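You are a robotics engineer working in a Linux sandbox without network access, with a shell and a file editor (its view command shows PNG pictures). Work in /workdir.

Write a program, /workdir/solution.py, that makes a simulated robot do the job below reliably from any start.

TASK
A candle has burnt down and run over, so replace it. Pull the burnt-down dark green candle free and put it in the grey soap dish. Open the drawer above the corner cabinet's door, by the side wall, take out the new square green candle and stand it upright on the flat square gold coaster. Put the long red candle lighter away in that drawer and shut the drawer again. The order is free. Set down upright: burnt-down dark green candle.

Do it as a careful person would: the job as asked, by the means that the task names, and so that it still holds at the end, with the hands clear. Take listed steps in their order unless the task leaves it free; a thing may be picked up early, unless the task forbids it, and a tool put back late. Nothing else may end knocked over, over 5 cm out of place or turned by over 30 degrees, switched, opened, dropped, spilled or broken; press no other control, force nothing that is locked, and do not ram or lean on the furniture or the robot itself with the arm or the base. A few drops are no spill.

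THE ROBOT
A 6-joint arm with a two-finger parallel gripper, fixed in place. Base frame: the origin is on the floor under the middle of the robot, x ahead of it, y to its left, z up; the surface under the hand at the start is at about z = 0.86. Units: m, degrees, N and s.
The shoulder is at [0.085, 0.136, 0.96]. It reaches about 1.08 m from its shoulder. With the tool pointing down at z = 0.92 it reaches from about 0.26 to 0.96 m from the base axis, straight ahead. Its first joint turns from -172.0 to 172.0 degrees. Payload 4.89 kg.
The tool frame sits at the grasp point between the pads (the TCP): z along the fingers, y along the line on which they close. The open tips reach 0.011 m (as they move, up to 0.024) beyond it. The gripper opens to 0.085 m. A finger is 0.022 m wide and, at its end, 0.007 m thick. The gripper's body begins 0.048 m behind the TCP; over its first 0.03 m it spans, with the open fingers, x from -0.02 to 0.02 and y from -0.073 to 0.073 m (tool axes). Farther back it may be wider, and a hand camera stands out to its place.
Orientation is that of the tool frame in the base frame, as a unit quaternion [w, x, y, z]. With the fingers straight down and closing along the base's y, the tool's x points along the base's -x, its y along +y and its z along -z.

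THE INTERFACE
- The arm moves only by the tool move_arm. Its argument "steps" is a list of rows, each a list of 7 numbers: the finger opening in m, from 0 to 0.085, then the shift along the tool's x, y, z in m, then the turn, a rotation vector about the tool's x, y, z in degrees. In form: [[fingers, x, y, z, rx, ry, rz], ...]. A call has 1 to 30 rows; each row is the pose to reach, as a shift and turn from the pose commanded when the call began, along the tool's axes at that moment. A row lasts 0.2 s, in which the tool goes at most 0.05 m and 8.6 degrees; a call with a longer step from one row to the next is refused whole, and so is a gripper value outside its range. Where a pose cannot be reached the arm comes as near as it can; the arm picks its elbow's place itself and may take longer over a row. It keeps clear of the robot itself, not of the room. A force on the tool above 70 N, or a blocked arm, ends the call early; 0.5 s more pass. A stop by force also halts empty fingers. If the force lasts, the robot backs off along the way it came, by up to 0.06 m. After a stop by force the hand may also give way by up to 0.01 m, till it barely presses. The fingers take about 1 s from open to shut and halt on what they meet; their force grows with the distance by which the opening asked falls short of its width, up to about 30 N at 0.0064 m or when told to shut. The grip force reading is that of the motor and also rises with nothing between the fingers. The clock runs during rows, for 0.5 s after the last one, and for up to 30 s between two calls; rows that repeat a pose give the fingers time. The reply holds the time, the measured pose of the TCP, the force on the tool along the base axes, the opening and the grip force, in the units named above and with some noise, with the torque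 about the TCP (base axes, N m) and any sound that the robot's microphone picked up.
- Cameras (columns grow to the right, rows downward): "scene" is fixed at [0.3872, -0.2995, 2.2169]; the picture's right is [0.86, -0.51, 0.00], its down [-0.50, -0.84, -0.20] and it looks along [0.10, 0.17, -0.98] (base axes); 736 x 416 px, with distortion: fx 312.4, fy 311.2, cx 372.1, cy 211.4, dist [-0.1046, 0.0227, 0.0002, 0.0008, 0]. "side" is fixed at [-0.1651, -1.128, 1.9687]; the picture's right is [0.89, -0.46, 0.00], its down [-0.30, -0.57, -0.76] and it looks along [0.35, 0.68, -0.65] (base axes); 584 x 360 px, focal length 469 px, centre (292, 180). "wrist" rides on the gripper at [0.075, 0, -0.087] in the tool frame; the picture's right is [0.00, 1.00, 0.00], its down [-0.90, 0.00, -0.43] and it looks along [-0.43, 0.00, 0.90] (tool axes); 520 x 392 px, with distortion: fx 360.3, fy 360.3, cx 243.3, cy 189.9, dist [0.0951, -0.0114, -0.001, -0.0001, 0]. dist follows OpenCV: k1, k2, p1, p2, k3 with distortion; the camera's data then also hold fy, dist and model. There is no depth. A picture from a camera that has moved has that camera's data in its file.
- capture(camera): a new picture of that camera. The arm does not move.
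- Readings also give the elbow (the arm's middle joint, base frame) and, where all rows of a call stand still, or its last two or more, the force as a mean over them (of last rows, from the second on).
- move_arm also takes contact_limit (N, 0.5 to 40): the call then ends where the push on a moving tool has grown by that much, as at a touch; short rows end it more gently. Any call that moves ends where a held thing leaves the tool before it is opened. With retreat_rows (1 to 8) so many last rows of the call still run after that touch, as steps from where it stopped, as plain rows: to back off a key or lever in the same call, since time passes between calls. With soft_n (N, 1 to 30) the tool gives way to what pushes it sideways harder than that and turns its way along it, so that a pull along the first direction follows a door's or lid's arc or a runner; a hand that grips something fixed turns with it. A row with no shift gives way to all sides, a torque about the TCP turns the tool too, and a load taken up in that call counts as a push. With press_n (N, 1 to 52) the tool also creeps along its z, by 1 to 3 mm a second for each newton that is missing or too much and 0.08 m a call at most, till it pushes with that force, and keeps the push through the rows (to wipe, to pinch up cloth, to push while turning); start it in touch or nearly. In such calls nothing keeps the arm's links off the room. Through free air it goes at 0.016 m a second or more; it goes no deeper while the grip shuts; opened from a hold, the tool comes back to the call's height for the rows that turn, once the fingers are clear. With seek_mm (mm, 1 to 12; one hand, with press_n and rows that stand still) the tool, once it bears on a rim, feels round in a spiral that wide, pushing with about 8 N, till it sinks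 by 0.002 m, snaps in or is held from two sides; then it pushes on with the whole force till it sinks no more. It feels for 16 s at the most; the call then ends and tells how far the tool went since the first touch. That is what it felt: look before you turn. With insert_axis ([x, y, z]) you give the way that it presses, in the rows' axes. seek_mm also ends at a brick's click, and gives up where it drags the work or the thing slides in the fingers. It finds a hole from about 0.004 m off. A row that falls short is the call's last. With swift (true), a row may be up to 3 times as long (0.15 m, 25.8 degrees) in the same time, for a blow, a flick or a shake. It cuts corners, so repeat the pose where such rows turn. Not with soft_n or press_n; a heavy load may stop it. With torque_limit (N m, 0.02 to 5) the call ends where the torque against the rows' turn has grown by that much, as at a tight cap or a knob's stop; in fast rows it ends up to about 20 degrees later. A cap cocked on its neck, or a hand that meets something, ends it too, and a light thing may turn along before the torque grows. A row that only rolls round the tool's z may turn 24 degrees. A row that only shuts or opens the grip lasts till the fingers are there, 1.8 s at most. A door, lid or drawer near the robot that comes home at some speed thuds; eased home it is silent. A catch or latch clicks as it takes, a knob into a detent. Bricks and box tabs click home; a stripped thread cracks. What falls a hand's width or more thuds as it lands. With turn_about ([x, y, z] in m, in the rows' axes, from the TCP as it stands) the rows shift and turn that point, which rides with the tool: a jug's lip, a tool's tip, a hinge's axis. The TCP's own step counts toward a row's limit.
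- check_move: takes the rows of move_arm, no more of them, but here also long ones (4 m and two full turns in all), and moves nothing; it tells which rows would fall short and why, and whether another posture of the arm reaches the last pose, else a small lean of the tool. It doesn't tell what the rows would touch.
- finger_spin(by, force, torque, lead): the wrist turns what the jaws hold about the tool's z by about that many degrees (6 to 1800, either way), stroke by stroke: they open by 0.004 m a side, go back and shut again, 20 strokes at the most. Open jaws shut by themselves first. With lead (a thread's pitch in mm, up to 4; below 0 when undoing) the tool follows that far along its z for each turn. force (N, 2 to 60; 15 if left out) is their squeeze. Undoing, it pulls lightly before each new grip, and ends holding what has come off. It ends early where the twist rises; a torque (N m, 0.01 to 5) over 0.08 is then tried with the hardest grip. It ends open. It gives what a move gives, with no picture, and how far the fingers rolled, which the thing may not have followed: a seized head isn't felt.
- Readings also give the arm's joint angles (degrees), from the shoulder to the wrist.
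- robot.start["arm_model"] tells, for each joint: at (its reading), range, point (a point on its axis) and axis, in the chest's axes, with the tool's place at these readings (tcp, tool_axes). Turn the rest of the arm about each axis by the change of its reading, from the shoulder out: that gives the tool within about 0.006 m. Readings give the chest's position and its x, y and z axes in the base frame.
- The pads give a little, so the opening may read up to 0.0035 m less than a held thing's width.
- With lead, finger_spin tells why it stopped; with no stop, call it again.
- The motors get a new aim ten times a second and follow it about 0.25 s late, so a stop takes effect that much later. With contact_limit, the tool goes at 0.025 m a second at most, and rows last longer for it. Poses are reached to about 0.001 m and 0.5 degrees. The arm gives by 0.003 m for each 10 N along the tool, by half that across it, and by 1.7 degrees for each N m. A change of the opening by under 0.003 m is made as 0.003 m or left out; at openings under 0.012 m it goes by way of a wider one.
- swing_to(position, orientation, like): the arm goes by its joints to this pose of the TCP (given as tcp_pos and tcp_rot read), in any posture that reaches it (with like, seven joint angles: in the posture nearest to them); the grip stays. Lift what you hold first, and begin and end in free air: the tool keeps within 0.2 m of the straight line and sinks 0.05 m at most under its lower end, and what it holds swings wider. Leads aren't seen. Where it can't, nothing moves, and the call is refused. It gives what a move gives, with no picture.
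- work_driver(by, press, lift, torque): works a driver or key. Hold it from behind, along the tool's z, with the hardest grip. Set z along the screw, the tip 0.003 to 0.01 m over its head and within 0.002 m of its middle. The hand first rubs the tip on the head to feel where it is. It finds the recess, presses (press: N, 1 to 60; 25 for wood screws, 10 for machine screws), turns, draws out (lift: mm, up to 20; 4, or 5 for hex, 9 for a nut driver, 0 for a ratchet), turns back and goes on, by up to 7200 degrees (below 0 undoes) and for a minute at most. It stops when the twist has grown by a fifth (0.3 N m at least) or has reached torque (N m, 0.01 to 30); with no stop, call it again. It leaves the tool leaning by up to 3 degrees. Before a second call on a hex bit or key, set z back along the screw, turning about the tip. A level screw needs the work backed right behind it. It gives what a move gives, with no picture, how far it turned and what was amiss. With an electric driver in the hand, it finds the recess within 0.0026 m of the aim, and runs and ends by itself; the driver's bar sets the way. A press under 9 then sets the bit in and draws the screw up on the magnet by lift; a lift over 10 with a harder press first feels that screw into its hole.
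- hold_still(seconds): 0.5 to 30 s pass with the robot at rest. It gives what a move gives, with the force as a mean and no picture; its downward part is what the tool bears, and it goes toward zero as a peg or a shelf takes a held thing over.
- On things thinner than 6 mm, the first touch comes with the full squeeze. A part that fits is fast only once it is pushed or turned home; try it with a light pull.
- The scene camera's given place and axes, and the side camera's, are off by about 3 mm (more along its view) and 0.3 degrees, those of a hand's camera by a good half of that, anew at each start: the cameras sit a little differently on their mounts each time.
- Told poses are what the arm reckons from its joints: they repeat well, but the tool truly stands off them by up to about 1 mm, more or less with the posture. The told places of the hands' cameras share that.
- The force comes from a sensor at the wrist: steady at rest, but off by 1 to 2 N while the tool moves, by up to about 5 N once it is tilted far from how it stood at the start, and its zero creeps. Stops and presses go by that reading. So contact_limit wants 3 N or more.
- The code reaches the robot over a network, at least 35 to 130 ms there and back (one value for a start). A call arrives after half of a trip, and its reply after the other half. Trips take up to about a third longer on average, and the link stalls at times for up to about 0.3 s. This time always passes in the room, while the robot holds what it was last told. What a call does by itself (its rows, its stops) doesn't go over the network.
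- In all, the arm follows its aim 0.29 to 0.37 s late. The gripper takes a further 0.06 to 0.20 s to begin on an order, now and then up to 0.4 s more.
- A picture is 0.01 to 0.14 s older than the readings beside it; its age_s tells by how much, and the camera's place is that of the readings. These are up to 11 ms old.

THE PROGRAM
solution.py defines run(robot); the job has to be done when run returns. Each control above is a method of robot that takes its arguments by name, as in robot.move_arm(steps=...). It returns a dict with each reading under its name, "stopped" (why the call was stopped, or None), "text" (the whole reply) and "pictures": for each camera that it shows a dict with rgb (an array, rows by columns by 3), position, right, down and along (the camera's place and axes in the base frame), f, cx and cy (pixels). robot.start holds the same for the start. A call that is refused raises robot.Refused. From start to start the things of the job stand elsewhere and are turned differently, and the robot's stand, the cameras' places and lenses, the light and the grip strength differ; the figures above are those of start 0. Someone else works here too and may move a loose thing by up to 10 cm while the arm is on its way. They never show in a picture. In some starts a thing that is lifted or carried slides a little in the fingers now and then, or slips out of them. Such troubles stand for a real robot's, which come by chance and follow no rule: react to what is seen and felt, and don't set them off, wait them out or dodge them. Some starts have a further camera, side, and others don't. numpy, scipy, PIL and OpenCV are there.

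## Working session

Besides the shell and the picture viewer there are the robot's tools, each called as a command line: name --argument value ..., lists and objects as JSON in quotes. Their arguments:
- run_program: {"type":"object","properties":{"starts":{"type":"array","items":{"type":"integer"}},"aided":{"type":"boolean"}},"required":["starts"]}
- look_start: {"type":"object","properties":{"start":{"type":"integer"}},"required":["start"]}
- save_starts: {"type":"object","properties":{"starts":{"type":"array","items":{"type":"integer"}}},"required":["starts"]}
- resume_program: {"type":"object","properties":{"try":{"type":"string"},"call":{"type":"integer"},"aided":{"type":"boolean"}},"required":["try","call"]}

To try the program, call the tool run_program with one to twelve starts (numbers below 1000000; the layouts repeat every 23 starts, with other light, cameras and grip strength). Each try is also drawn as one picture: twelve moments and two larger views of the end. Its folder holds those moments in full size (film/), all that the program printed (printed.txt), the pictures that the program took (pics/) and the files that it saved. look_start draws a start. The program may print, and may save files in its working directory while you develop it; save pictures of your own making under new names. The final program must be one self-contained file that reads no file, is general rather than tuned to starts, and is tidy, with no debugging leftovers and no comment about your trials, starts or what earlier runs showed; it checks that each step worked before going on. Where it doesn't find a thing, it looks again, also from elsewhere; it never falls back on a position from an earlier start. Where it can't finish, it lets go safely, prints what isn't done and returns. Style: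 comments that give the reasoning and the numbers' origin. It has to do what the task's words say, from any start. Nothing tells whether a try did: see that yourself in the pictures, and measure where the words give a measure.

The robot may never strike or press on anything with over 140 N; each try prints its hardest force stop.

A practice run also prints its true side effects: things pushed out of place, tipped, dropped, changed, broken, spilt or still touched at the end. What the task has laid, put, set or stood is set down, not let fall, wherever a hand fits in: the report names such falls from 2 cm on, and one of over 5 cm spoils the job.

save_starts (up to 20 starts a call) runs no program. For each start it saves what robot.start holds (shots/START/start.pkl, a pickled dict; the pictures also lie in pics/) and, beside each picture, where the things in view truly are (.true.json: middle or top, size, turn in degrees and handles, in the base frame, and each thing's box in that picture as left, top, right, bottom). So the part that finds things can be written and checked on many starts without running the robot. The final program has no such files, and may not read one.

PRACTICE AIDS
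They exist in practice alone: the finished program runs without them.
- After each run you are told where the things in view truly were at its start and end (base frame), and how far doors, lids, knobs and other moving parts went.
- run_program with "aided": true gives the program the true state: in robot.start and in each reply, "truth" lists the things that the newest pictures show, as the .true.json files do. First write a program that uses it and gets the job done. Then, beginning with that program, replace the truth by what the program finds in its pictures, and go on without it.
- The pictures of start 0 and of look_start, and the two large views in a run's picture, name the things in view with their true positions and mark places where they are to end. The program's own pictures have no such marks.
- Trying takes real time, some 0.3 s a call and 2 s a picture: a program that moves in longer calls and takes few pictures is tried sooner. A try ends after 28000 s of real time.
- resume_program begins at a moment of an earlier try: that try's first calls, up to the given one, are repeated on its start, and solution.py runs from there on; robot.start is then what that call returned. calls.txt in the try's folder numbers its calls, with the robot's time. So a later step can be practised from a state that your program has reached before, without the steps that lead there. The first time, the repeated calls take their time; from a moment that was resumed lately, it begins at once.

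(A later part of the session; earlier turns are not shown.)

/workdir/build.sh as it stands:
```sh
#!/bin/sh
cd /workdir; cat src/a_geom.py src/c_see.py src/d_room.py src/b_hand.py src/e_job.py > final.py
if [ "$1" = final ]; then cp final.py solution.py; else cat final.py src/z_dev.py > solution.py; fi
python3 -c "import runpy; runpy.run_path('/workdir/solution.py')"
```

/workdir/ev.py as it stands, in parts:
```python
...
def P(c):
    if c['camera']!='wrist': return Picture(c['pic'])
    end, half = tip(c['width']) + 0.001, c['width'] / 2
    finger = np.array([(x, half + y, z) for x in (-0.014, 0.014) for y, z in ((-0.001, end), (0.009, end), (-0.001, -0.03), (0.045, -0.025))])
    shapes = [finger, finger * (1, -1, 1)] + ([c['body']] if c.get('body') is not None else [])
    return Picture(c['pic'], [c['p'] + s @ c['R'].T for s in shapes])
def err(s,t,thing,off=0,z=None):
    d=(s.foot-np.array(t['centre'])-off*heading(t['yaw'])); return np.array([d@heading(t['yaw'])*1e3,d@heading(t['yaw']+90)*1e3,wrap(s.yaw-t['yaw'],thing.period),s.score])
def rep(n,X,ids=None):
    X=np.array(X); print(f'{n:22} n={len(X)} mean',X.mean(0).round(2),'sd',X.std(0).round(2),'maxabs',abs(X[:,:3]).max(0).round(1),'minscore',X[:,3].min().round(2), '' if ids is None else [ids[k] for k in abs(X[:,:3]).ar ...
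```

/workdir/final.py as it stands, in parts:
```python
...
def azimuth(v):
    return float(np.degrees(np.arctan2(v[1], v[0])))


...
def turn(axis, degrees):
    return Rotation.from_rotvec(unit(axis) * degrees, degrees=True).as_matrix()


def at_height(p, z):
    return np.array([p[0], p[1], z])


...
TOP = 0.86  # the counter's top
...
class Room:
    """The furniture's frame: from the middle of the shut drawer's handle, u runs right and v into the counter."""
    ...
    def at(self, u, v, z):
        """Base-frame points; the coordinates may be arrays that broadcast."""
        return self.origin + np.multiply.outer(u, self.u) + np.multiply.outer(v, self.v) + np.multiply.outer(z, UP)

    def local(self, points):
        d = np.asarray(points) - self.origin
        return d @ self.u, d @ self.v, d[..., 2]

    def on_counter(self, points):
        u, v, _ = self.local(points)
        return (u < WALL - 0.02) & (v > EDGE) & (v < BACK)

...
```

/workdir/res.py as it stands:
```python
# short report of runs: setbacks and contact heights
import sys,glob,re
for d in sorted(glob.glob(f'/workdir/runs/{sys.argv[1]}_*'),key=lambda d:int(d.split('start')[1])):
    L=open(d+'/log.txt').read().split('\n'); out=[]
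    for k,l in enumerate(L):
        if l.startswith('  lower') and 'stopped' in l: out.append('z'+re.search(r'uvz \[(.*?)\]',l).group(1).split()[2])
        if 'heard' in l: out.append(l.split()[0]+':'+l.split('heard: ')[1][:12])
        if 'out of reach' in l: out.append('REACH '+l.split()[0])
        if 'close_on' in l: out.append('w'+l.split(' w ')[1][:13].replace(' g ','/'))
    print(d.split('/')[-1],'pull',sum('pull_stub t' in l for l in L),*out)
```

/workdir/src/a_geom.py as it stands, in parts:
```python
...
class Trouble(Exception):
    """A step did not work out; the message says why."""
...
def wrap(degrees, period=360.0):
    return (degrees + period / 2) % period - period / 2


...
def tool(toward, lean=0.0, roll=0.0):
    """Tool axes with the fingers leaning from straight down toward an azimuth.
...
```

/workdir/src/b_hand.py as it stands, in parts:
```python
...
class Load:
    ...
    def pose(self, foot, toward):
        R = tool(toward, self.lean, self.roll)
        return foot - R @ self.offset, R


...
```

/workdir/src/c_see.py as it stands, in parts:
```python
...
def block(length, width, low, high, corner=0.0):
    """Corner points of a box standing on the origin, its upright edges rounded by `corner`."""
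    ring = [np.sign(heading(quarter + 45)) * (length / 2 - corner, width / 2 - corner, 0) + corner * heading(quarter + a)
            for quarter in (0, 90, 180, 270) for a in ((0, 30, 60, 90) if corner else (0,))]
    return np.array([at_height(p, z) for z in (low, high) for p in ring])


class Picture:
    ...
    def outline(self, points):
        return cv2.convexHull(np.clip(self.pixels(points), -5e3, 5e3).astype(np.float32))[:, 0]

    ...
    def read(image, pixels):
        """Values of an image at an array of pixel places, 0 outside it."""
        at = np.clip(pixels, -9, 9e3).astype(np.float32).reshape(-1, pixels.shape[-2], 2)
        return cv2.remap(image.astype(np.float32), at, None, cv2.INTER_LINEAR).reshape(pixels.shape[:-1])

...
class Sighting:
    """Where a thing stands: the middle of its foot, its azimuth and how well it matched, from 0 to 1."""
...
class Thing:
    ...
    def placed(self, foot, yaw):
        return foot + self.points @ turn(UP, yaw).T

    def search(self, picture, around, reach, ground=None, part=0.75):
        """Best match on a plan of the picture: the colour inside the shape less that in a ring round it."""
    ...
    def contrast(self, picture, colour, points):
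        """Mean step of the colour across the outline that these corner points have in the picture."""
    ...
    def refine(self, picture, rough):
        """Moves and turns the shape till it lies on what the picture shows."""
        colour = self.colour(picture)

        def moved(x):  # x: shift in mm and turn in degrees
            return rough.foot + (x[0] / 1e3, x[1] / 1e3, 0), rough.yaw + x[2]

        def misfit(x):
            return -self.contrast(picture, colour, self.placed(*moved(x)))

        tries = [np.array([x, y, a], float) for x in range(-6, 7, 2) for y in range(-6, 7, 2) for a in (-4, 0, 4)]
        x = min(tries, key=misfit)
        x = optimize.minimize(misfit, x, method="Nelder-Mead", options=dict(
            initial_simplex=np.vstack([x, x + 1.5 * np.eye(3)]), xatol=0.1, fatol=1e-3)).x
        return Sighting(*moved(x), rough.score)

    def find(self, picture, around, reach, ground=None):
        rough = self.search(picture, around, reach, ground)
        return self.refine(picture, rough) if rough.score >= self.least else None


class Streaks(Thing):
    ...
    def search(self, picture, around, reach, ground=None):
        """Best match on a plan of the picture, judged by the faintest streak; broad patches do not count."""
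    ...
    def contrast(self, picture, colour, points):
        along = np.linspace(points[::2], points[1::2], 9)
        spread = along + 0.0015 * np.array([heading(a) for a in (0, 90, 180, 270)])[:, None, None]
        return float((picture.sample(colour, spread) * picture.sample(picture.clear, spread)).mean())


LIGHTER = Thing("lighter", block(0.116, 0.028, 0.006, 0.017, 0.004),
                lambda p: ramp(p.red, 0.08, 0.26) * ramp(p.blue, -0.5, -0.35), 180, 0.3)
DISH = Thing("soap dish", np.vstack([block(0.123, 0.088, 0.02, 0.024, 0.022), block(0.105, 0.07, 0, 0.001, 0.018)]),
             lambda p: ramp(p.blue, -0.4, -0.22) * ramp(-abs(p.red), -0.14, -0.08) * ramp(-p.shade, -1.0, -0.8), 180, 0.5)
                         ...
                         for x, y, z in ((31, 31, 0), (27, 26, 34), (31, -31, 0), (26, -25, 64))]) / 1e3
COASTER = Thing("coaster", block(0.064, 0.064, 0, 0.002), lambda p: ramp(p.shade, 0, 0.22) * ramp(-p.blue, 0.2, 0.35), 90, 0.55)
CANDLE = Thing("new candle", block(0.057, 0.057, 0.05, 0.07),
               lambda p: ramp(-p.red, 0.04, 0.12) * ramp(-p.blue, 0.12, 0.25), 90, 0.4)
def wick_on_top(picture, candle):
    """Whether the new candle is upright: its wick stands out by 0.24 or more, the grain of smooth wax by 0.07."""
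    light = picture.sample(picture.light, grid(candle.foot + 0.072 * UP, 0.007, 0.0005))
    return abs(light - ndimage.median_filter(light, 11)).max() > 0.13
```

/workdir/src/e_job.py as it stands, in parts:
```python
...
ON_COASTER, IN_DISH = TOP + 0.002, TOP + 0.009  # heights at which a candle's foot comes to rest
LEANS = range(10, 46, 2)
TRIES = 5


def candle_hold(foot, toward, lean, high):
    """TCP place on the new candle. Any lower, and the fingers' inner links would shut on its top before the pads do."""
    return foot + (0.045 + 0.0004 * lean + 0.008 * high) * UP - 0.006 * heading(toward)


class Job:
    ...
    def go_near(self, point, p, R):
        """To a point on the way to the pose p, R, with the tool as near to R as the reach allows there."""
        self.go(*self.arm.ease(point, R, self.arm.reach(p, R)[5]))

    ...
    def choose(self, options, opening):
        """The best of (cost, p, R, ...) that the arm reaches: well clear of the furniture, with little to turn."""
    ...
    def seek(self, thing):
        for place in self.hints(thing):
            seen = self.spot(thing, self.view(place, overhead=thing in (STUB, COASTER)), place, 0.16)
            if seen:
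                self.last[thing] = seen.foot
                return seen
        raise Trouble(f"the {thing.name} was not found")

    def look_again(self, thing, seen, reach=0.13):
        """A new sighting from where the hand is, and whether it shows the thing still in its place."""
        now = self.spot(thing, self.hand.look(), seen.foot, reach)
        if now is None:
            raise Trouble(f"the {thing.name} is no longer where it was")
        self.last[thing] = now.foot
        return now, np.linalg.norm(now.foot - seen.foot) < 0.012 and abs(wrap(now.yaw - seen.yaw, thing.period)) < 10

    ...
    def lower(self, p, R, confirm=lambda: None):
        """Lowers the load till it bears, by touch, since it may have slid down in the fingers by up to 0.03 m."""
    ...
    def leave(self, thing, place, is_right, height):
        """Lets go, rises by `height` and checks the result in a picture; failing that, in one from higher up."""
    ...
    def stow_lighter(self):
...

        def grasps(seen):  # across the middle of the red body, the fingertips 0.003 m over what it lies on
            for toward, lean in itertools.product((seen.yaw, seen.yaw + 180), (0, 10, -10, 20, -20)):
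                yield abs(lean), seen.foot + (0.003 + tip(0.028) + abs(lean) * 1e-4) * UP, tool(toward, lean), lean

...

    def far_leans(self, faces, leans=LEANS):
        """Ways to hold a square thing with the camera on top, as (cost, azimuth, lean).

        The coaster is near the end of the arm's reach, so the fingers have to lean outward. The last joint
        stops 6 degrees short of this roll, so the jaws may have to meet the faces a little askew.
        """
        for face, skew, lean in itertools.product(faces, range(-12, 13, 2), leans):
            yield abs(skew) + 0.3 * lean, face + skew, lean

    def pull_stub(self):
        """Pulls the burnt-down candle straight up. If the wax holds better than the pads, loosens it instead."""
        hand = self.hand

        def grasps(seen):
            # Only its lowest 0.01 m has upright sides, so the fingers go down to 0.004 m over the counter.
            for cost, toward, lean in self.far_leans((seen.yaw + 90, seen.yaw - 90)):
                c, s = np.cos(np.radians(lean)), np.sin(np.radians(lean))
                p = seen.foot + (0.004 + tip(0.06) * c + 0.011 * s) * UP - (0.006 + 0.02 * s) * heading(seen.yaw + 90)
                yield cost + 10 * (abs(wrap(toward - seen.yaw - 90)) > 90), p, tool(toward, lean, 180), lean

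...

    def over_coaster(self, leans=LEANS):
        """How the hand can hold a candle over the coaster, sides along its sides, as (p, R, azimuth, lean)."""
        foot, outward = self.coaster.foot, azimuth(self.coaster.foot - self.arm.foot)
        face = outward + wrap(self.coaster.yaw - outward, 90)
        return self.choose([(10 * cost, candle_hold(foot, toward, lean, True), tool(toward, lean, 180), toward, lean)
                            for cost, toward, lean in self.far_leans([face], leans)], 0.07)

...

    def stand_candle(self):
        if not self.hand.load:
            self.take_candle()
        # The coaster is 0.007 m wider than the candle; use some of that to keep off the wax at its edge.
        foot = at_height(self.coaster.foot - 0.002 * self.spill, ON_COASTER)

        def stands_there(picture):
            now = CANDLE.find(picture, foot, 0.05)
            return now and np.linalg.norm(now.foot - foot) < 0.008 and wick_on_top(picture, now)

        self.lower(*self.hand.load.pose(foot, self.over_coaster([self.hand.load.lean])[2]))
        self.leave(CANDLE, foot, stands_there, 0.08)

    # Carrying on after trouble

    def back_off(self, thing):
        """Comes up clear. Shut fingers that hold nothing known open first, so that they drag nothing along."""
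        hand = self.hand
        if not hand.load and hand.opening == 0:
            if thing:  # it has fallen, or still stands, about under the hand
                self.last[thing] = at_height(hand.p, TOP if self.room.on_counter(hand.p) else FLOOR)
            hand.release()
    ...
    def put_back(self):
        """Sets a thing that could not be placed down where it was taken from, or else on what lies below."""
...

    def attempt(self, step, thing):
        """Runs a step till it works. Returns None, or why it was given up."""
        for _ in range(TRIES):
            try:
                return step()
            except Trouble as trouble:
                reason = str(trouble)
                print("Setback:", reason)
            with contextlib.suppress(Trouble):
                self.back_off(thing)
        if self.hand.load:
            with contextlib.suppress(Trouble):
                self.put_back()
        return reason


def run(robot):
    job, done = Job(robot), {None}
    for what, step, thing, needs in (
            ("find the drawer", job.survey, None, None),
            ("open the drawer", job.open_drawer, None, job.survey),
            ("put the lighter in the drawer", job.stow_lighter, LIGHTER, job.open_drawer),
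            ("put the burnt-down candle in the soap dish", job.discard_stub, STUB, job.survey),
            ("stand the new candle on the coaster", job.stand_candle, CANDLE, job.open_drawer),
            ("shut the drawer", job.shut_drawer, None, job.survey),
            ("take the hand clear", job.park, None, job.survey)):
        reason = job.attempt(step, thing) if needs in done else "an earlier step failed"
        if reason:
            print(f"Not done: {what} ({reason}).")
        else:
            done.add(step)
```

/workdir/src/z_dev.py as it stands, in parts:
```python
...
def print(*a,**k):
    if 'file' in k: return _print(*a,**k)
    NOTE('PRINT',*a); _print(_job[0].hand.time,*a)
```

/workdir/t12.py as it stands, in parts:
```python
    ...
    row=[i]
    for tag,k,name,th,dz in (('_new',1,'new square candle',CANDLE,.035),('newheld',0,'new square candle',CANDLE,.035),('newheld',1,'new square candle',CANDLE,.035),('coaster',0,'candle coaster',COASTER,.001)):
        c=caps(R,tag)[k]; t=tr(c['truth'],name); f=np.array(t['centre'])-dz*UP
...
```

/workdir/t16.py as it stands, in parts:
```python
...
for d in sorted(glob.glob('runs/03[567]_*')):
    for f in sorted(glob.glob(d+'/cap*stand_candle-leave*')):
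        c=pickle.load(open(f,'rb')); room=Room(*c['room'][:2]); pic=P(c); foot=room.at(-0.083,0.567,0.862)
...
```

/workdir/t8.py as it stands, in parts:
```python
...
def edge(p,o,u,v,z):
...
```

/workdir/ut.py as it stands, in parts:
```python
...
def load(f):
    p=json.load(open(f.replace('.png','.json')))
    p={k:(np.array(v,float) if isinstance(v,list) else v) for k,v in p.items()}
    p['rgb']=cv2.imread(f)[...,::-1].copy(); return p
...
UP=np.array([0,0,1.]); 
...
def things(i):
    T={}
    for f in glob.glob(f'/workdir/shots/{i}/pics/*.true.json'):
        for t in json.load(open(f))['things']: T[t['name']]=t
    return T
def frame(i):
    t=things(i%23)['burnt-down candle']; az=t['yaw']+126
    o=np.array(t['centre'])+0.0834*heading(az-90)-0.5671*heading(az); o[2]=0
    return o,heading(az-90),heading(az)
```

```bash
cd /workdir && python3 res.py 038 | cut -c1-110; grep -n -B32 -m1 "out of reach" runs/038_start42/log.txt | cut -c1-170 | grep -v "search"; echo; grep "coaster\|new candle\|close_on\|  lower" runs/038_start40/log.txt | grep -v search | tail -14 | cut -c1-170
```

```text
038_start25 pull 7 w0.0281/24.3 z0.752 w0.0616/24.2 z0.8995 w0.0567/23.7 z0.9211 move_drawer:click stoppe
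038_start28 pull 8 w0.0281/27.0 z0.7464 w0.0617/26.5 z0.8955 w0.0569/27.1 z0.9126 move_drawer:click stoppe
038_start31 pull 21 w0.028/22.8 z0.7467 w0.0635/21.6 w0.0628/22.2 z0.8986 w0.0568/22.8 z0.9178 move_drawer:cli
038_start33 pull 9 w0.0281/44.0 z0.7471 w0.0633/43.1 z0.8979 w0.0575/42.5 z0.9184 move_drawer:click stoppe
038_start38 pull 4 w0.0281/37.9 z0.7551 w0.0612/37.3 z0.9016 w0.0573/36.3 w0.0573/37.9 z0.93 move_drawer:click
038_start39 pull 13 w0.0281/31.6 z0.7517 w0.0616/31.2 z0.9005 w0.0569/31.4 z0.9314 move_drawer:click stoppe
038_start40 pull 23 w0.0281/35.3 z0.747 w0.0623/33.7 w0.0619/34.1 z0.8953 w0.0569/33.7 z0.914 move_drawer:clic
038_start42 pull 8 w0.0281/45.7 z0.7473 w0.0622/43.5 z0.8996 w0.0573/43.7 REACH PRINT REACH PRINT REACH PRINT 
038_start47 pull 8 w0.028/36.9 z0.7468 w0.0624/35.3 z0.8973 w0.0568/35.9 z0.9152 move_drawer:click stoppe
038_start52 pull 8 w0.0281/37.3 z0.7468 w0.0615/37.1 z0.8985 w0.0568/36.6 z0.921 move_drawer:click stoppe
038_start55 pull 10 w0.028/35.6 z0.7466 w0.0616/34.6 z0.9004 w0.057/35.3 z0.916 move_drawer:click stoppe
038_start59 pull 22 w0.0281/19.7 z0.7472 w0.0631/19.6 w0.0636/19.7 z0.8974 w0.0569/19.8 z0.9282 move_drawer:cl
118-    refine burnt-down candle [-0.4244  0.099   0.869 ] -19.4 0.88
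120-  view t 158.7 uvz [-0.1115  0.5169  1.0682] q [ 50.  54.  30. 108.  86. 172.] F [0.4, -2.5, -0.5] w 0.0851 g 0.1
121-look 27 wrist stand_candle-view
123-    refine coaster [-0.0833  0.5682  0.86  ] -36.3 0.89
124-  go_near t 161.2 uvz [-0.0854  0.564   0.9826] q [ 51.  68.  16. 111.  87. 174.] F [0.5, -1.7, 0.0] w 0.0851 g 0.0
125-look 28 wrist stand_candle-look_again
127-    refine coaster [-0.0828  0.5683  0.86  ] -36.4 0.89
128-  view t 168.7 uvz [-0.0864 -0.2123  1.0703] q [ -7.   1. 100. 101.  90. -15.] F [-0.4, -0.2, -0.2] w 0.0851 g 0.0
129-look 29 wrist stand_candle-view
132-    refine new candle [ 0.1156 -0.268   0.719 ] -90.6 0.72
133-  go_near t 175.0 uvz [ 0.1161 -0.2635  0.9038] q [ -1.  37.  80. 116. 114. -90.] F [-0.3, 0.5, 0.8] w 0.0803 g 0.0
134-look 30 wrist stand_candle-look_again
137-    refine new candle [ 0.1195 -0.2666  0.719 ] -89.6 0.84
138-  go_near t 177.5 uvz [ 0.1191 -0.2609  0.8437] q [ -1.  41.  82. 124. 114. -91.] F [-0.5, 0.7, 0.5] w 0.0803 g 0.1
139-look 31 wrist stand_candle-look_again
142-    refine new candle [ 0.1194 -0.2663  0.719 ] -89.2 0.9
143-  reach_for t 181.1 uvz [ 0.1192 -0.2595  0.7984] q [ -0.  45.  83. 129. 114. -91.] F [-0.7, 0.8, 0.4] w 0.0803 g 0.0
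144-look 32 wrist stand_candle-reach_for
146-  reach_for t 183.1 uvz [ 0.1192 -0.2602  0.774 ] q [ -1.  47.  84. 132. 114. -91.] F [-0.2, 0.6, 0.0] w 0.0803 g 0.1
147-look 33 wrist stand_candle-reach_for
149-  close_on t 185.0 uvz [ 0.1191 -0.2601  0.7743] q [ -1.  47.  84. 132. 114. -92.] F [0.2, 0.8, -0.2] w 0.0573 g 43.7
150:PRINT Setback: a place is out of reach

  lower t 68.2 uvz [ 0.0004 -0.0925  0.747 ] q [-43.  30. 119. 150.  90.   2.] F [-0.1, -0.5, 0.6] w 0.0281 g 34.7 stopped in row 30: the force on the tool changed by as 
  close_on t 105.7 uvz [-0.0849  0.56    0.8871] q [  9.  60.  38. 109.  89. 174.] F [-2.4, -7.3, 2.9] w 0.0623 g 33.7
  close_on t 141.8 uvz [-0.0875  0.5616  0.8867] q [  9.  59.  42. 113.  89. 174.] F [-0.4, -1.0, 2.4] w 0.0619 g 34.1
  lower t 160.9 uvz [-0.1259  0.0613  0.8954] q [-28.   6. 126. 136.  79. 114.] F [-0.6, 0.0, 0.5] w 0.0616 g 32.7
  lower t 162.1 uvz [-0.1258  0.0614  0.8953] q [-28.   6. 126. 136.  79. 114.] F [0.0, -0.2, 0.7] w 0.0616 g 32.3 stopped in row 3: the force on the tool changed by as m
    refine coaster [-0.0825  0.5697  0.86  ] -36.3 0.84
    refine coaster [-0.0815  0.5723  0.86  ] -36.6 0.81
    refine new candle [ 0.1666 -0.2394  0.719 ] 12.0 0.69
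    refine new candle [ 0.1769 -0.2365  0.719 ] 12.8 0.83
    refine new candle [ 0.1777 -0.2399  0.719 ] 13.1 0.82
  close_on t 200.9 uvz [ 0.1722 -0.241   0.7719] q [-59.  39. 105. 160.  82. 154.] F [-0.8, -0.2, 0.2] w 0.0569 g 33.7
  lower t 216.8 uvz [-0.086   0.5693  0.916 ] q [  8.  56.  47. 120.  88. 173.] F [-0.5, 0.2, -1.6] w 0.0569 g 33.3
  lower t 218.6 uvz [-0.0861  0.5685  0.914 ] q [  8.  56.  47. 120.  87. 172.] F [-0.8, 0.7, 0.3] w 0.0569 g 34.0 stopped in row 6: the force on the tool changed by as m
    refine new candle [-0.0853  0.577   0.862 ] -28.2 0.83
```

```bash
cd /workdir && cat > t17.py <<'EOF'
exec(open('ev.py').read())
import glob,re
from PIL import Image
ims=[]
d='runs/038_start40'
for pat,T in (('stand_candle-view',COASTER),('stand_candle-look_again',COASTER),('stand_candle-leave',CANDLE)):
    f=sorted(glob.glob(d+f'/cap*{pat}*'))[0]; c=pickle.load(open(f,'rb')); room=Room(*c['room'][:2]); pic=P(c)
    s=T.find(pic,room.at(-0.083,0.568,0.86+0.002*(T is CANDLE)),0.05); print(s.foot,s.yaw)
    rgb=np.array(c['pic']['rgb'],np.uint8).copy(); m=np.dstack([T.colour(pic)*255]*3).astype(np.uint8)
    for im in (rgb,m): cv2.polylines(im,[pic.outline(T.placed(s.foot,s.yaw)).astype(np.int32)],True,(255,0,0))
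    ims.append(np.vstack([rgb,m]))
Image.fromarray(np.hstack(ims)).save('v/a.png')
EOF
python3 t17.py
```

```text
[0.9355 0.2743 0.86  ] 8.676943625060728
[0.9367 0.2738 0.86  ] 12.493832963862904
[0.9386 0.2814 0.862 ] 16.90284542480032
```

View /workdir/v/a.png

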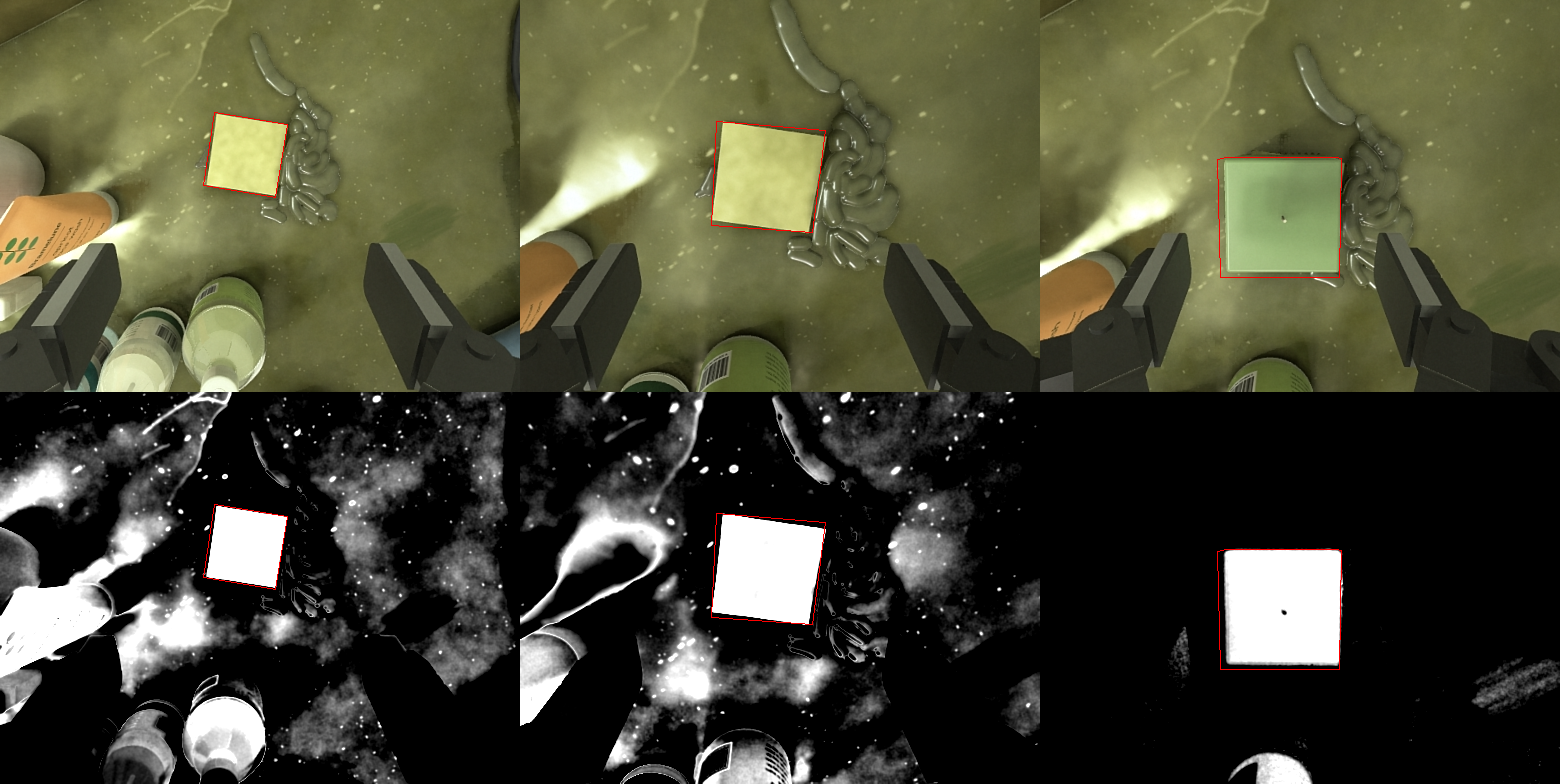

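```bash
cd /workdir && ls runs/038_start40 | grep -v cap | head; cat ut.py | head -30; cat > t18.py <<'EOF'
exec(open('ev.py').read())
import glob,re,json
def refine4(self, picture, rough):
    colour = self.colour(picture)
    def moved(x): return rough.foot + (x[0] / 1e3, x[1] / 1e3, 0), rough.yaw + x[2]
    def misfit(x):
        foot,yaw=moved(x); s=1+np.clip(x[3],-8,8)/100
        return -self.contrast(picture, colour, foot+(self.points*(s,s,1))@turn(UP,yaw).T)+1e-4*x[3]**2
    tries = [np.array([x, y, a,s], float) for x in range(-6, 7, 2) for y in range(-6, 7, 2) for a in (-4, 0, 4) for s in (-4,0,4)]
    x = min(tries, key=misfit)
    x = optimize.minimize(misfit, x, method="Nelder-Mead", options=dict(initial_simplex=np.vstack([x, x + 1.5 * np.eye(4)]), xatol=0.1, fatol=1e-3)).x
    return Sighting(*moved(x), x[3])
E={}
for d in sorted(glob.glob('runs/03[5-8]_*')):
    i=int(d.split('start')[1])%23; T=things(i); o,u,v=frame(i); tr=Room(azimuth(v),o)
    co=[t for k in range(i,100,23) for n,t in things(k).items() if n=='candle coaster']
    for pat,k,th,t in (('stand_candle-look_again',0,COASTER,co[0] if co else None),('stand_candle-view',0,COASTER,co[0] if co else None),('discard_stub-view',0,DISH,T['soap dish'])):
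        F=sorted(glob.glob(d+f'/cap*{pat}*'))
        if not F or t is None: continue
        c=pickle.load(open(F[k],'rb')); pic=P(c); room=Room(*c['room'][:2]); r=th.search(pic,at_height(t['centre'],TOP),0.03,room.on_counter)
        for n,s in (('3',th.refine(pic,r)),('4',refine4(th,pic,r))): E.setdefault((th.name,pat[-5:],n),[]).append(err(s,t,th))
for k,X in E.items(): rep(' '.join(k),X)
EOF
python3 t18.py
```

```text
calls.txt
film
film.png
log.txt
pics
printed.txt
solution.py
import json,glob,pickle
exec(open('/workdir/base.py').read()); exec(open('/workdir/cam.py').read())
from mont import mont
def load(f):
    p=json.load(open(f.replace('.png','.json')))
    p={k:(np.array(v,float) if isinstance(v,list) else v) for k,v in p.items()}
    p['rgb']=cv2.imread(f)[...,::-1].copy(); return p
def tri(obs):
    A=np.zeros((3,3));b=np.zeros(3)
    for p,uv in obs:
        d=unit(rays(p,uv)); M=np.eye(3)-np.outer(d,d); A+=M; b+=M@p['position']
    return np.linalg.solve(A,b)
def caps(run,pat='*'):
    return [pickle.load(open(f,'rb'))|{'file':f} for f in sorted(glob.glob(f'/workdir/runs/{run}/cap*{pat}.pkl'))]
def sheet(C,out='v/a.png',cols=4,scale=0.7):
    mont([c['pic']['rgb'][...,::-1] for c in C],out,cols,scale,[c['file'].split('runs/')[1].replace('start','s').replace('cap','').replace('_wrist','')[:-4] for c in C])
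UP=np.array([0,0,1.]); 
def heading(d): return np.array([np.cos(np.radians(d)),np.sin(np.radians(d)),0])
def tr(T,name):
    for t in T or []:
        if t['name']==name: return t
RUNS={int(r.split('start')[1]):r.split('/')[-1] for r in sorted(glob.glob('/workdir/runs/01[01]_*'))}
def things(i):
    T={}
    for f in glob.glob(f'/workdir/shots/{i}/pics/*.true.json'):
        for t in json.load(open(f))['things']: T[t['name']]=t
    return T
def frame(i):
    t=things(i%23)['burnt-down candle']; az=t['yaw']+126
    o=np.array(t['centre'])+0.0834*heading(az-90)-0.5671*heading(az); o[2]=0
coaster again 3        n=46 mean [ 0.07 -0.24 -0.43  0.85] sd [1.36 1.85 0.2  0.01] maxabs [4.3 4.3 0.9] minscore 0.81 
coaster again 4        n=46 mean [-0.25 -0.1  -0.38 -2.17] sd [1.48 1.72 0.16 0.98] maxabs [4.2 4.2 0.8] minscore -4.69 
coaster -view 3        n=46 mean [-0.37 -0.13 -0.36  0.86] sd [1.56 1.82 0.15 0.01] maxabs [4.4 3.8 0.7] minscore 0.83 
coaster -view 4        n=46 mean [-0.39 -0.1  -0.35 -1.42] sd [1.56 1.8  0.14 0.73] maxabs [4.4 3.8 0.7] minscore -3.33 
soap dish -view 3      n=46 mean [ 0.32 -0.41 -1.69  0.9 ] sd [ 1.84  1.7  11.08  0.14] maxabs [ 7.6  3.9 76. ] minscore 0.0 
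soap dish -view 4      n=46 mean [ 0.25 -0.44 -1.76  1.15] sd [ 1.69  1.48 11.07  0.86] maxabs [ 7.6  3.9 76. ] minscore -0.96 
```

```bash
cd /workdir && python3 - <<'EOF'
def sub(path, a, b):
    s=open(path).read(); assert s.count(a)==1,(path,a,s.count(a)); open(path,'w').write(s.replace(a,b))
A,B,E='src/a_geom.py','src/b_hand.py','src/e_job.py'
s=open(E).read()
i=s.index("    def over_coaster("); j=s.index("        def grasps(seen):\n            # Leaning as it must")
s=s[:i]+'''    def coaster_leans(self, leans=LEANS):
        """Ways to hold a candle over the coaster. Lining up their sides counts for more than a short turn."""
        outward = azimuth(self.coaster.foot - self.arm.foot)
        for cost, toward, lean in far_leans([outward + wrap(self.coaster.yaw - outward, 90)], leans):
            yield 10 * cost, toward, lean

    def over_coaster(self):
        """The steepest pose, with its lean, in which the arm gets a candle onto the coaster, with 0.005 m to spare."""
        foot = self.coaster.foot + 0.005 * UP
        return self.choose([(cost, candle_hold(foot, toward, lean, True), tool(toward, lean, 180), lean)
                            for cost, toward, lean in self.coaster_leans()], 0.07)

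    def take_candle(self):
        hand = self.hand
        if self.coaster is None:
            raise Trouble("the coaster was not found")
        if COASTER not in self.last:
            # Look at the bare coaster as the candle will be looked at, so that the camera's own error cancels.
            self.last[COASTER] = self.coaster.foot
            self.coaster = self.seek(COASTER)
            p, R, _ = self.over_coaster()
            self.go_near(p + 0.06 * UP, p, R)
            self.coaster, _ = self.look_again(COASTER, self.coaster)
        least = self.over_coaster()[2]

'''+s[j:]
i=s.index("    def stand_candle("); j=s.index("    # Carrying on after trouble")
s=s[:i]+'''    def stand_candle(self):
        hand = self.hand
        if not hand.load:
            self.take_candle()
        # The coaster stands out by 0.003 m all round; half of that goes to keeping off the wax at its edge.
        foot = at_height(self.coaster.foot - 0.0015 * self.spill, ON_COASTER)

        def stands_there(picture):
            now = CANDLE.find(picture, foot, 0.05)
            return now and np.linalg.norm(now.foot - foot) < 0.008 and wick_on_top(picture, now)

        self.lower(*self.choose([(cost, *hand.load.pose(foot, toward))
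                                 for cost, toward, _ in self.coaster_leans([hand.load.lean])], 0.07))
        self.leave(CANDLE, foot, stands_there, 0.08)

'''+s[j:]
i=s.index("    def far_leans("); j=s.index("    def pull_stub(")
body=s[i:j]; s=s[:i]+s[j:]
body='\n'.join(l[4:] for l in body.split('\n')).replace("far_leans(self, ","far_leans(")
s=s.replace("def candle_hold(",body+"\ndef candle_hold(").replace("self.far_leans(","far_leans(")
i=s.index("    def attempt("); j=s.index("def run(robot)")
s=s[:i]+'''    def attempt(self, step, thing):
        """Runs a step till it works. Returns None, or why it was given up."""
        for count in range(1, TRIES + 1):
            try:
                return step()
            except Trouble as trouble:
                reason = str(trouble)
                print("Setback:", reason)
            with contextlib.suppress(Trouble):
                self.back_off(thing)
            if self.hand.load and count % 3 == 0:  # a fresh grip may do better, and the last try ends empty-handed
                with contextlib.suppress(Trouble):
                    self.put_back()
        return reason


'''+s[j:]
s=s.replace("TRIES = 5","TRIES = 6")
open(E,'w').write(s)
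sub('src/c_see.py',"block(0.064, 0.064, 0, 0.002)","block(0.063, 0.063, 0, 0.002)")
EOF
./build.sh; for d in runs/03[5-8]_*; do n=$(grep -c "search soap" <(grep -B0 -A1 "discard_stub-view" $d/log.txt)); echo -n "${d##*start}:$n "; done; (for g in "(19,9,10)" "(3,17,1)"; do python3 mock2.py "$g" 1 > /tmp/m_$RANDOM.txt & done; wait; cat /tmp/m_*.txt | grep -v "^(" | cut -c1-330; rm /tmp/m_*.txt)
```

```text
0:1 1:1 10:1 11:1 13:1 19:1 4:1 5:1 6:1 8:3 232:2 234:2 237:1 238:2 242:2 244:1 245:1 246:2 247:2 248:1 251:1 252:2 460:1 461:1 463:2 465:1 467:1 469:1 470:1 471:1 472:1 477:1 479:1 480:1 25:1 28:1 31:1 33:1 38:1 39:1 40:1 42:1 47:1 52:1 55:1 59:1 19 154 0.061 0.163 ['burn lean 20', 'new  lean 24'] {('hand', 'oil'): (np.float64(0.003), 'discard_stub', [-0.091, 0.557, 0.886])}
9 185 0.038 0.156 ['burn lean 16', 'new  lean 18'] {}
10 163 0.044 0.176 ['burn lean 22', 'new  lean 28'] {('hand', 'oil'): (np.float64(0.001), 'stand_candle', [-0.089, 0.564, 0.917])}
3 186 0.057 0.149 ['burn lean 30', 'new  lean 36'] {('hand', 'oil'): (np.float64(-0.013), 'discard_stub', [-0.092, 0.554, 0.892])}
17 161 0.163 0.203 ['burn lean 10', 'new  lean 14'] {}
1 150 0.119 0.126 ['burn lean 18', 'new  lean 20'] {('hand', 'oil'): (np.float64(0.007), 'discard_stub', [-0.09, 0.557, 0.886]), ('hand', 'sdish'): (np.float64(0.006), 'discard_stub', [-0.154, 0.238, 0.895]), ('load', 'sdish'): (np.float64(-0.017), 'discard_stub', [-0.154, 0.238, 0.895])}
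```

```bash
cd /workdir && grep -A3 "discard_stub-hints\|discard_stub-view" runs/036_start234/log.txt | head -14 | cut -c1-150; python3 - <<'EOF'
import pickle,numpy as np,glob
from PIL import Image
f=sorted(glob.glob('runs/036_start234/cap*discard_stub-hints*'))[0]
a=np.asarray(pickle.load(open(f,'rb'))['pic']['rgb'],np.uint8)
Image.fromarray(a).resize((1472,832),Image.BICUBIC).save('v/a.png')
EOF
```

```text
look 10 scene discard_stub-hints
    search soap dish [-0.3936  0.1217  0.86  ] 26.9 0.49
  view t 74.2 uvz [-0.6432  0.1457  1.0682] q [ 45.   1. 100. 101.  90. -16.] F [0.4, 0.1, -0.1] w 0.0848 g 0.1
look 11 wrist discard_stub-view
    search soap dish [-0.6776  0.1737  0.86  ] 62.9 0.23
  view t 77.5 uvz [-0.4531  0.1464  1.0705] q [ 22.  -1. 102. 101.  90. -16.] F [0.4, 0.1, -0.3] w 0.0848 g 0.1
look 12 wrist discard_stub-view
    search soap dish [-0.3865  0.129   0.86  ] 26.9 0.96
    refine soap dish [-0.3869  0.1287  0.86  ] 26.6 0.96
  park t 82.5 uvz [-0.0522 -0.1615  1.1007] q [-39.  -2.  98.  96.  90. -34.] F [0.3, -0.3, -0.2] w 0.0848 g 0.1
look 13 scene discard_stub-hints
  view t 91.3 uvz [-0.1141  0.5165  1.0719] q [ 11.  58.  24. 106.  86. 172.] F [-0.6, 1.6, -0.7] w 0.0848 g 0.0
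look 14 wrist discard_stub-view
    search burnt-down candle [-0.0815  0.5662  0.86  ] 236.9 0.93
```

View /workdir/v/a.png

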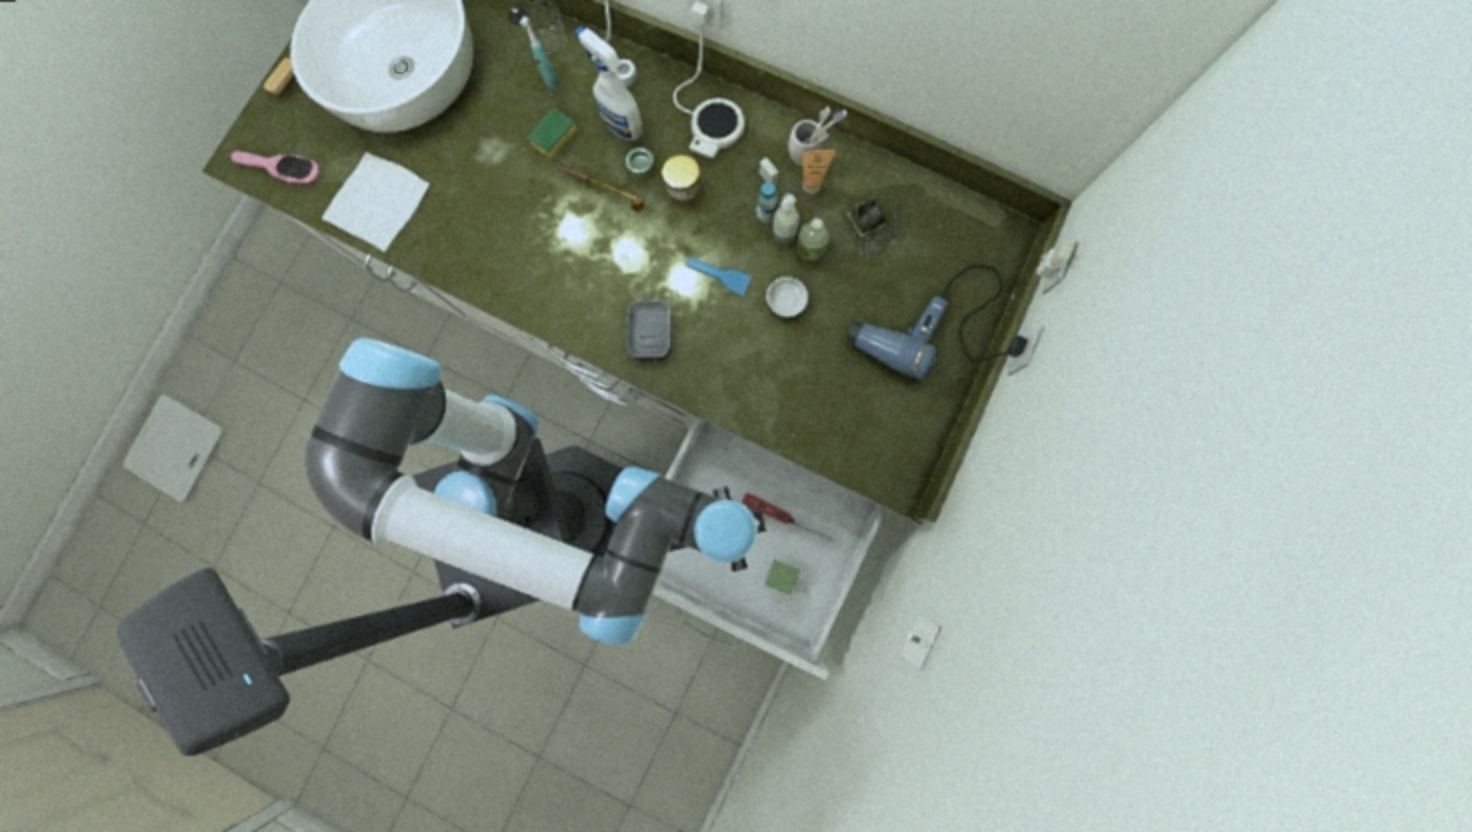

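```bash
cd /workdir && cat > t19.py <<'EOF'
exec(open('ev.py').read())
import glob,re,json,sys
out={}
for d in sorted(glob.glob('runs/03[5-8]_*'))[int(sys.argv[1])::2]:
    i=int(d.split('start')[1])%23; T=things(i)
    for f in sorted(glob.glob(d+'/cap*wrist*')):
        tag=f.split('wrist_')[1][:-4]
        if not (tag.endswith('view') or tag.endswith('leave')): continue
        c=pickle.load(open(f,'rb')); room=Room(*c['room'][:2]); room.pulled=c['room'][2]; pic=P(c)
        ray=pic.axes[2]; mid=pic.eye+ray*(TOP-pic.eye[2])/ray[2]
        dish=np.array(T['soap dish']['centre'])
        for th,g in ((DISH,lambda p:room.on_counter(p)&(np.linalg.norm((p-dish)[...,:2],axis=-1)>0.085)),(CANDLE,lambda p:room.on_counter(p)&(np.linalg.norm((p-room.at(-0.083,0.567,0))[...,:2],axis=-1)>0.06*(tag=='stand_candle-leave'))),(LIGHTER,room.on_counter)):
            if th is LIGHTER and tag.startswith('stow'): continue
            s=th.search(pic,mid,0.3,g); out.setdefault(th.name,[]).append((round(s.score,2),np.round(room.local(s.foot)[:2],2).tolist(),d[-3:],tag))
for k,v in out.items(): print(k,sorted(v)[::-1][:7])
EOF
python3 t19.py 0 > /tmp/c1 & python3 t19.py 1 > /tmp/c2; wait; cat /tmp/c1 /tmp/c2
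```

```text
soap dish [(0.46, [-0.21, 0.45], 't31', 'discard_stub-view'), (0.46, [-0.21, 0.44], 't31', 'discard_stub-view'), (0.46, [-0.21, 0.43], 't13', 'discard_stub-view'), (0.45, [-0.21, 0.44], 'rt6', 'stand_candle-view'), (0.45, [-0.21, 0.44], 'rt6', 'discard_stub-view'), (0.44, [-0.21, 0.45], 't47', 'stand_candle-view'), (0.44, [-0.21, 0.45], 't31', 'stand_candle-view')]
new candle [(0.72, [-0.59, 0.39], '463', 'stow_lighter-view'), (0.65, [-0.57, 0.4], 't31', 'stow_lighter-view'), (0.64, [-0.58, 0.39], '472', 'stow_lighter-view'), (0.63, [-0.58, 0.4], '242', 'stow_lighter-view'), (0.63, [-0.59, 0.4], '242', 'stow_lighter-view'), (0.63, [-0.59, 0.38], 't38', 'stow_lighter-view'), (0.62, [-0.57, 0.41], '470', 'stow_lighter-view')]
lighter [(0.2, [-0.71, 0.37], 't55', 'discard_stub-view'), (0.09, [-0.27, 0.61], '247', 'discard_stub-view'), (0.07, [-0.25, 0.63], '232', 'stand_candle-view'), (0.07, [-0.27, 0.62], '247', 'stand_candle-view'), (0.07, [-0.27, 0.61], 't40', 'stand_candle-view'), (0.07, [-0.28, 0.62], 'rt0', 'discard_stub-view'), (0.06, [-0.06, 0.2], 't13', 'discard_stub-leave')]
soap dish [(0.54, [-0.21, 0.44], 't59', 'discard_stub-view'), (0.53, [-0.2, 0.44], 't59', 'stand_candle-view'), (0.47, [-0.21, 0.44], 't52', 'discard_stub-view'), (0.46, [-0.21, 0.44], 't52', 'stand_candle-view'), (0.45, [-0.21, 0.44], 't42', 'discard_stub-view'), (0.45, [-0.22, 0.43], 't59', 'discard_stub-view'), (0.44, [-0.2, 0.44], 't39', 'discard_stub-view')]
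new candle [(0.89, [-0.08, 0.56], 't11', 'stand_candle-view'), (0.84, [-0.77, 0.38], '246', 'stow_lighter-view'), (0.75, [-0.77, 0.38], 't39', 'stow_lighter-view'), (0.73, [-0.77, 0.41], '480', 'stow_lighter-view'), (0.65, [-0.57, 0.4], 'rt8', 'stow_lighter-view'), (0.65, [-0.57, 0.4], '238', 'stow_lighter-view'), (0.65, [-0.6, 0.38], '248', 'stow_lighter-view')]
lighter [(0.19, [-0.69, 0.37], '234', 'discard_stub-view'), (0.19, [-0.71, 0.37], '252', 'discard_stub-view'), (0.17, [-0.7, 0.37], '252', 'discard_stub-view'), (0.15, [-0.27, 0.6], 't59', 'discard_stub-view'), (0.15, [-0.28, 0.59], 't59', 'discard_stub-view'), (0.13, [-0.27, 0.6], 't59', 'stand_candle-view'), (0.1, [-0.29, 0.61], 'rt5', 'discard_stub-view')]
```

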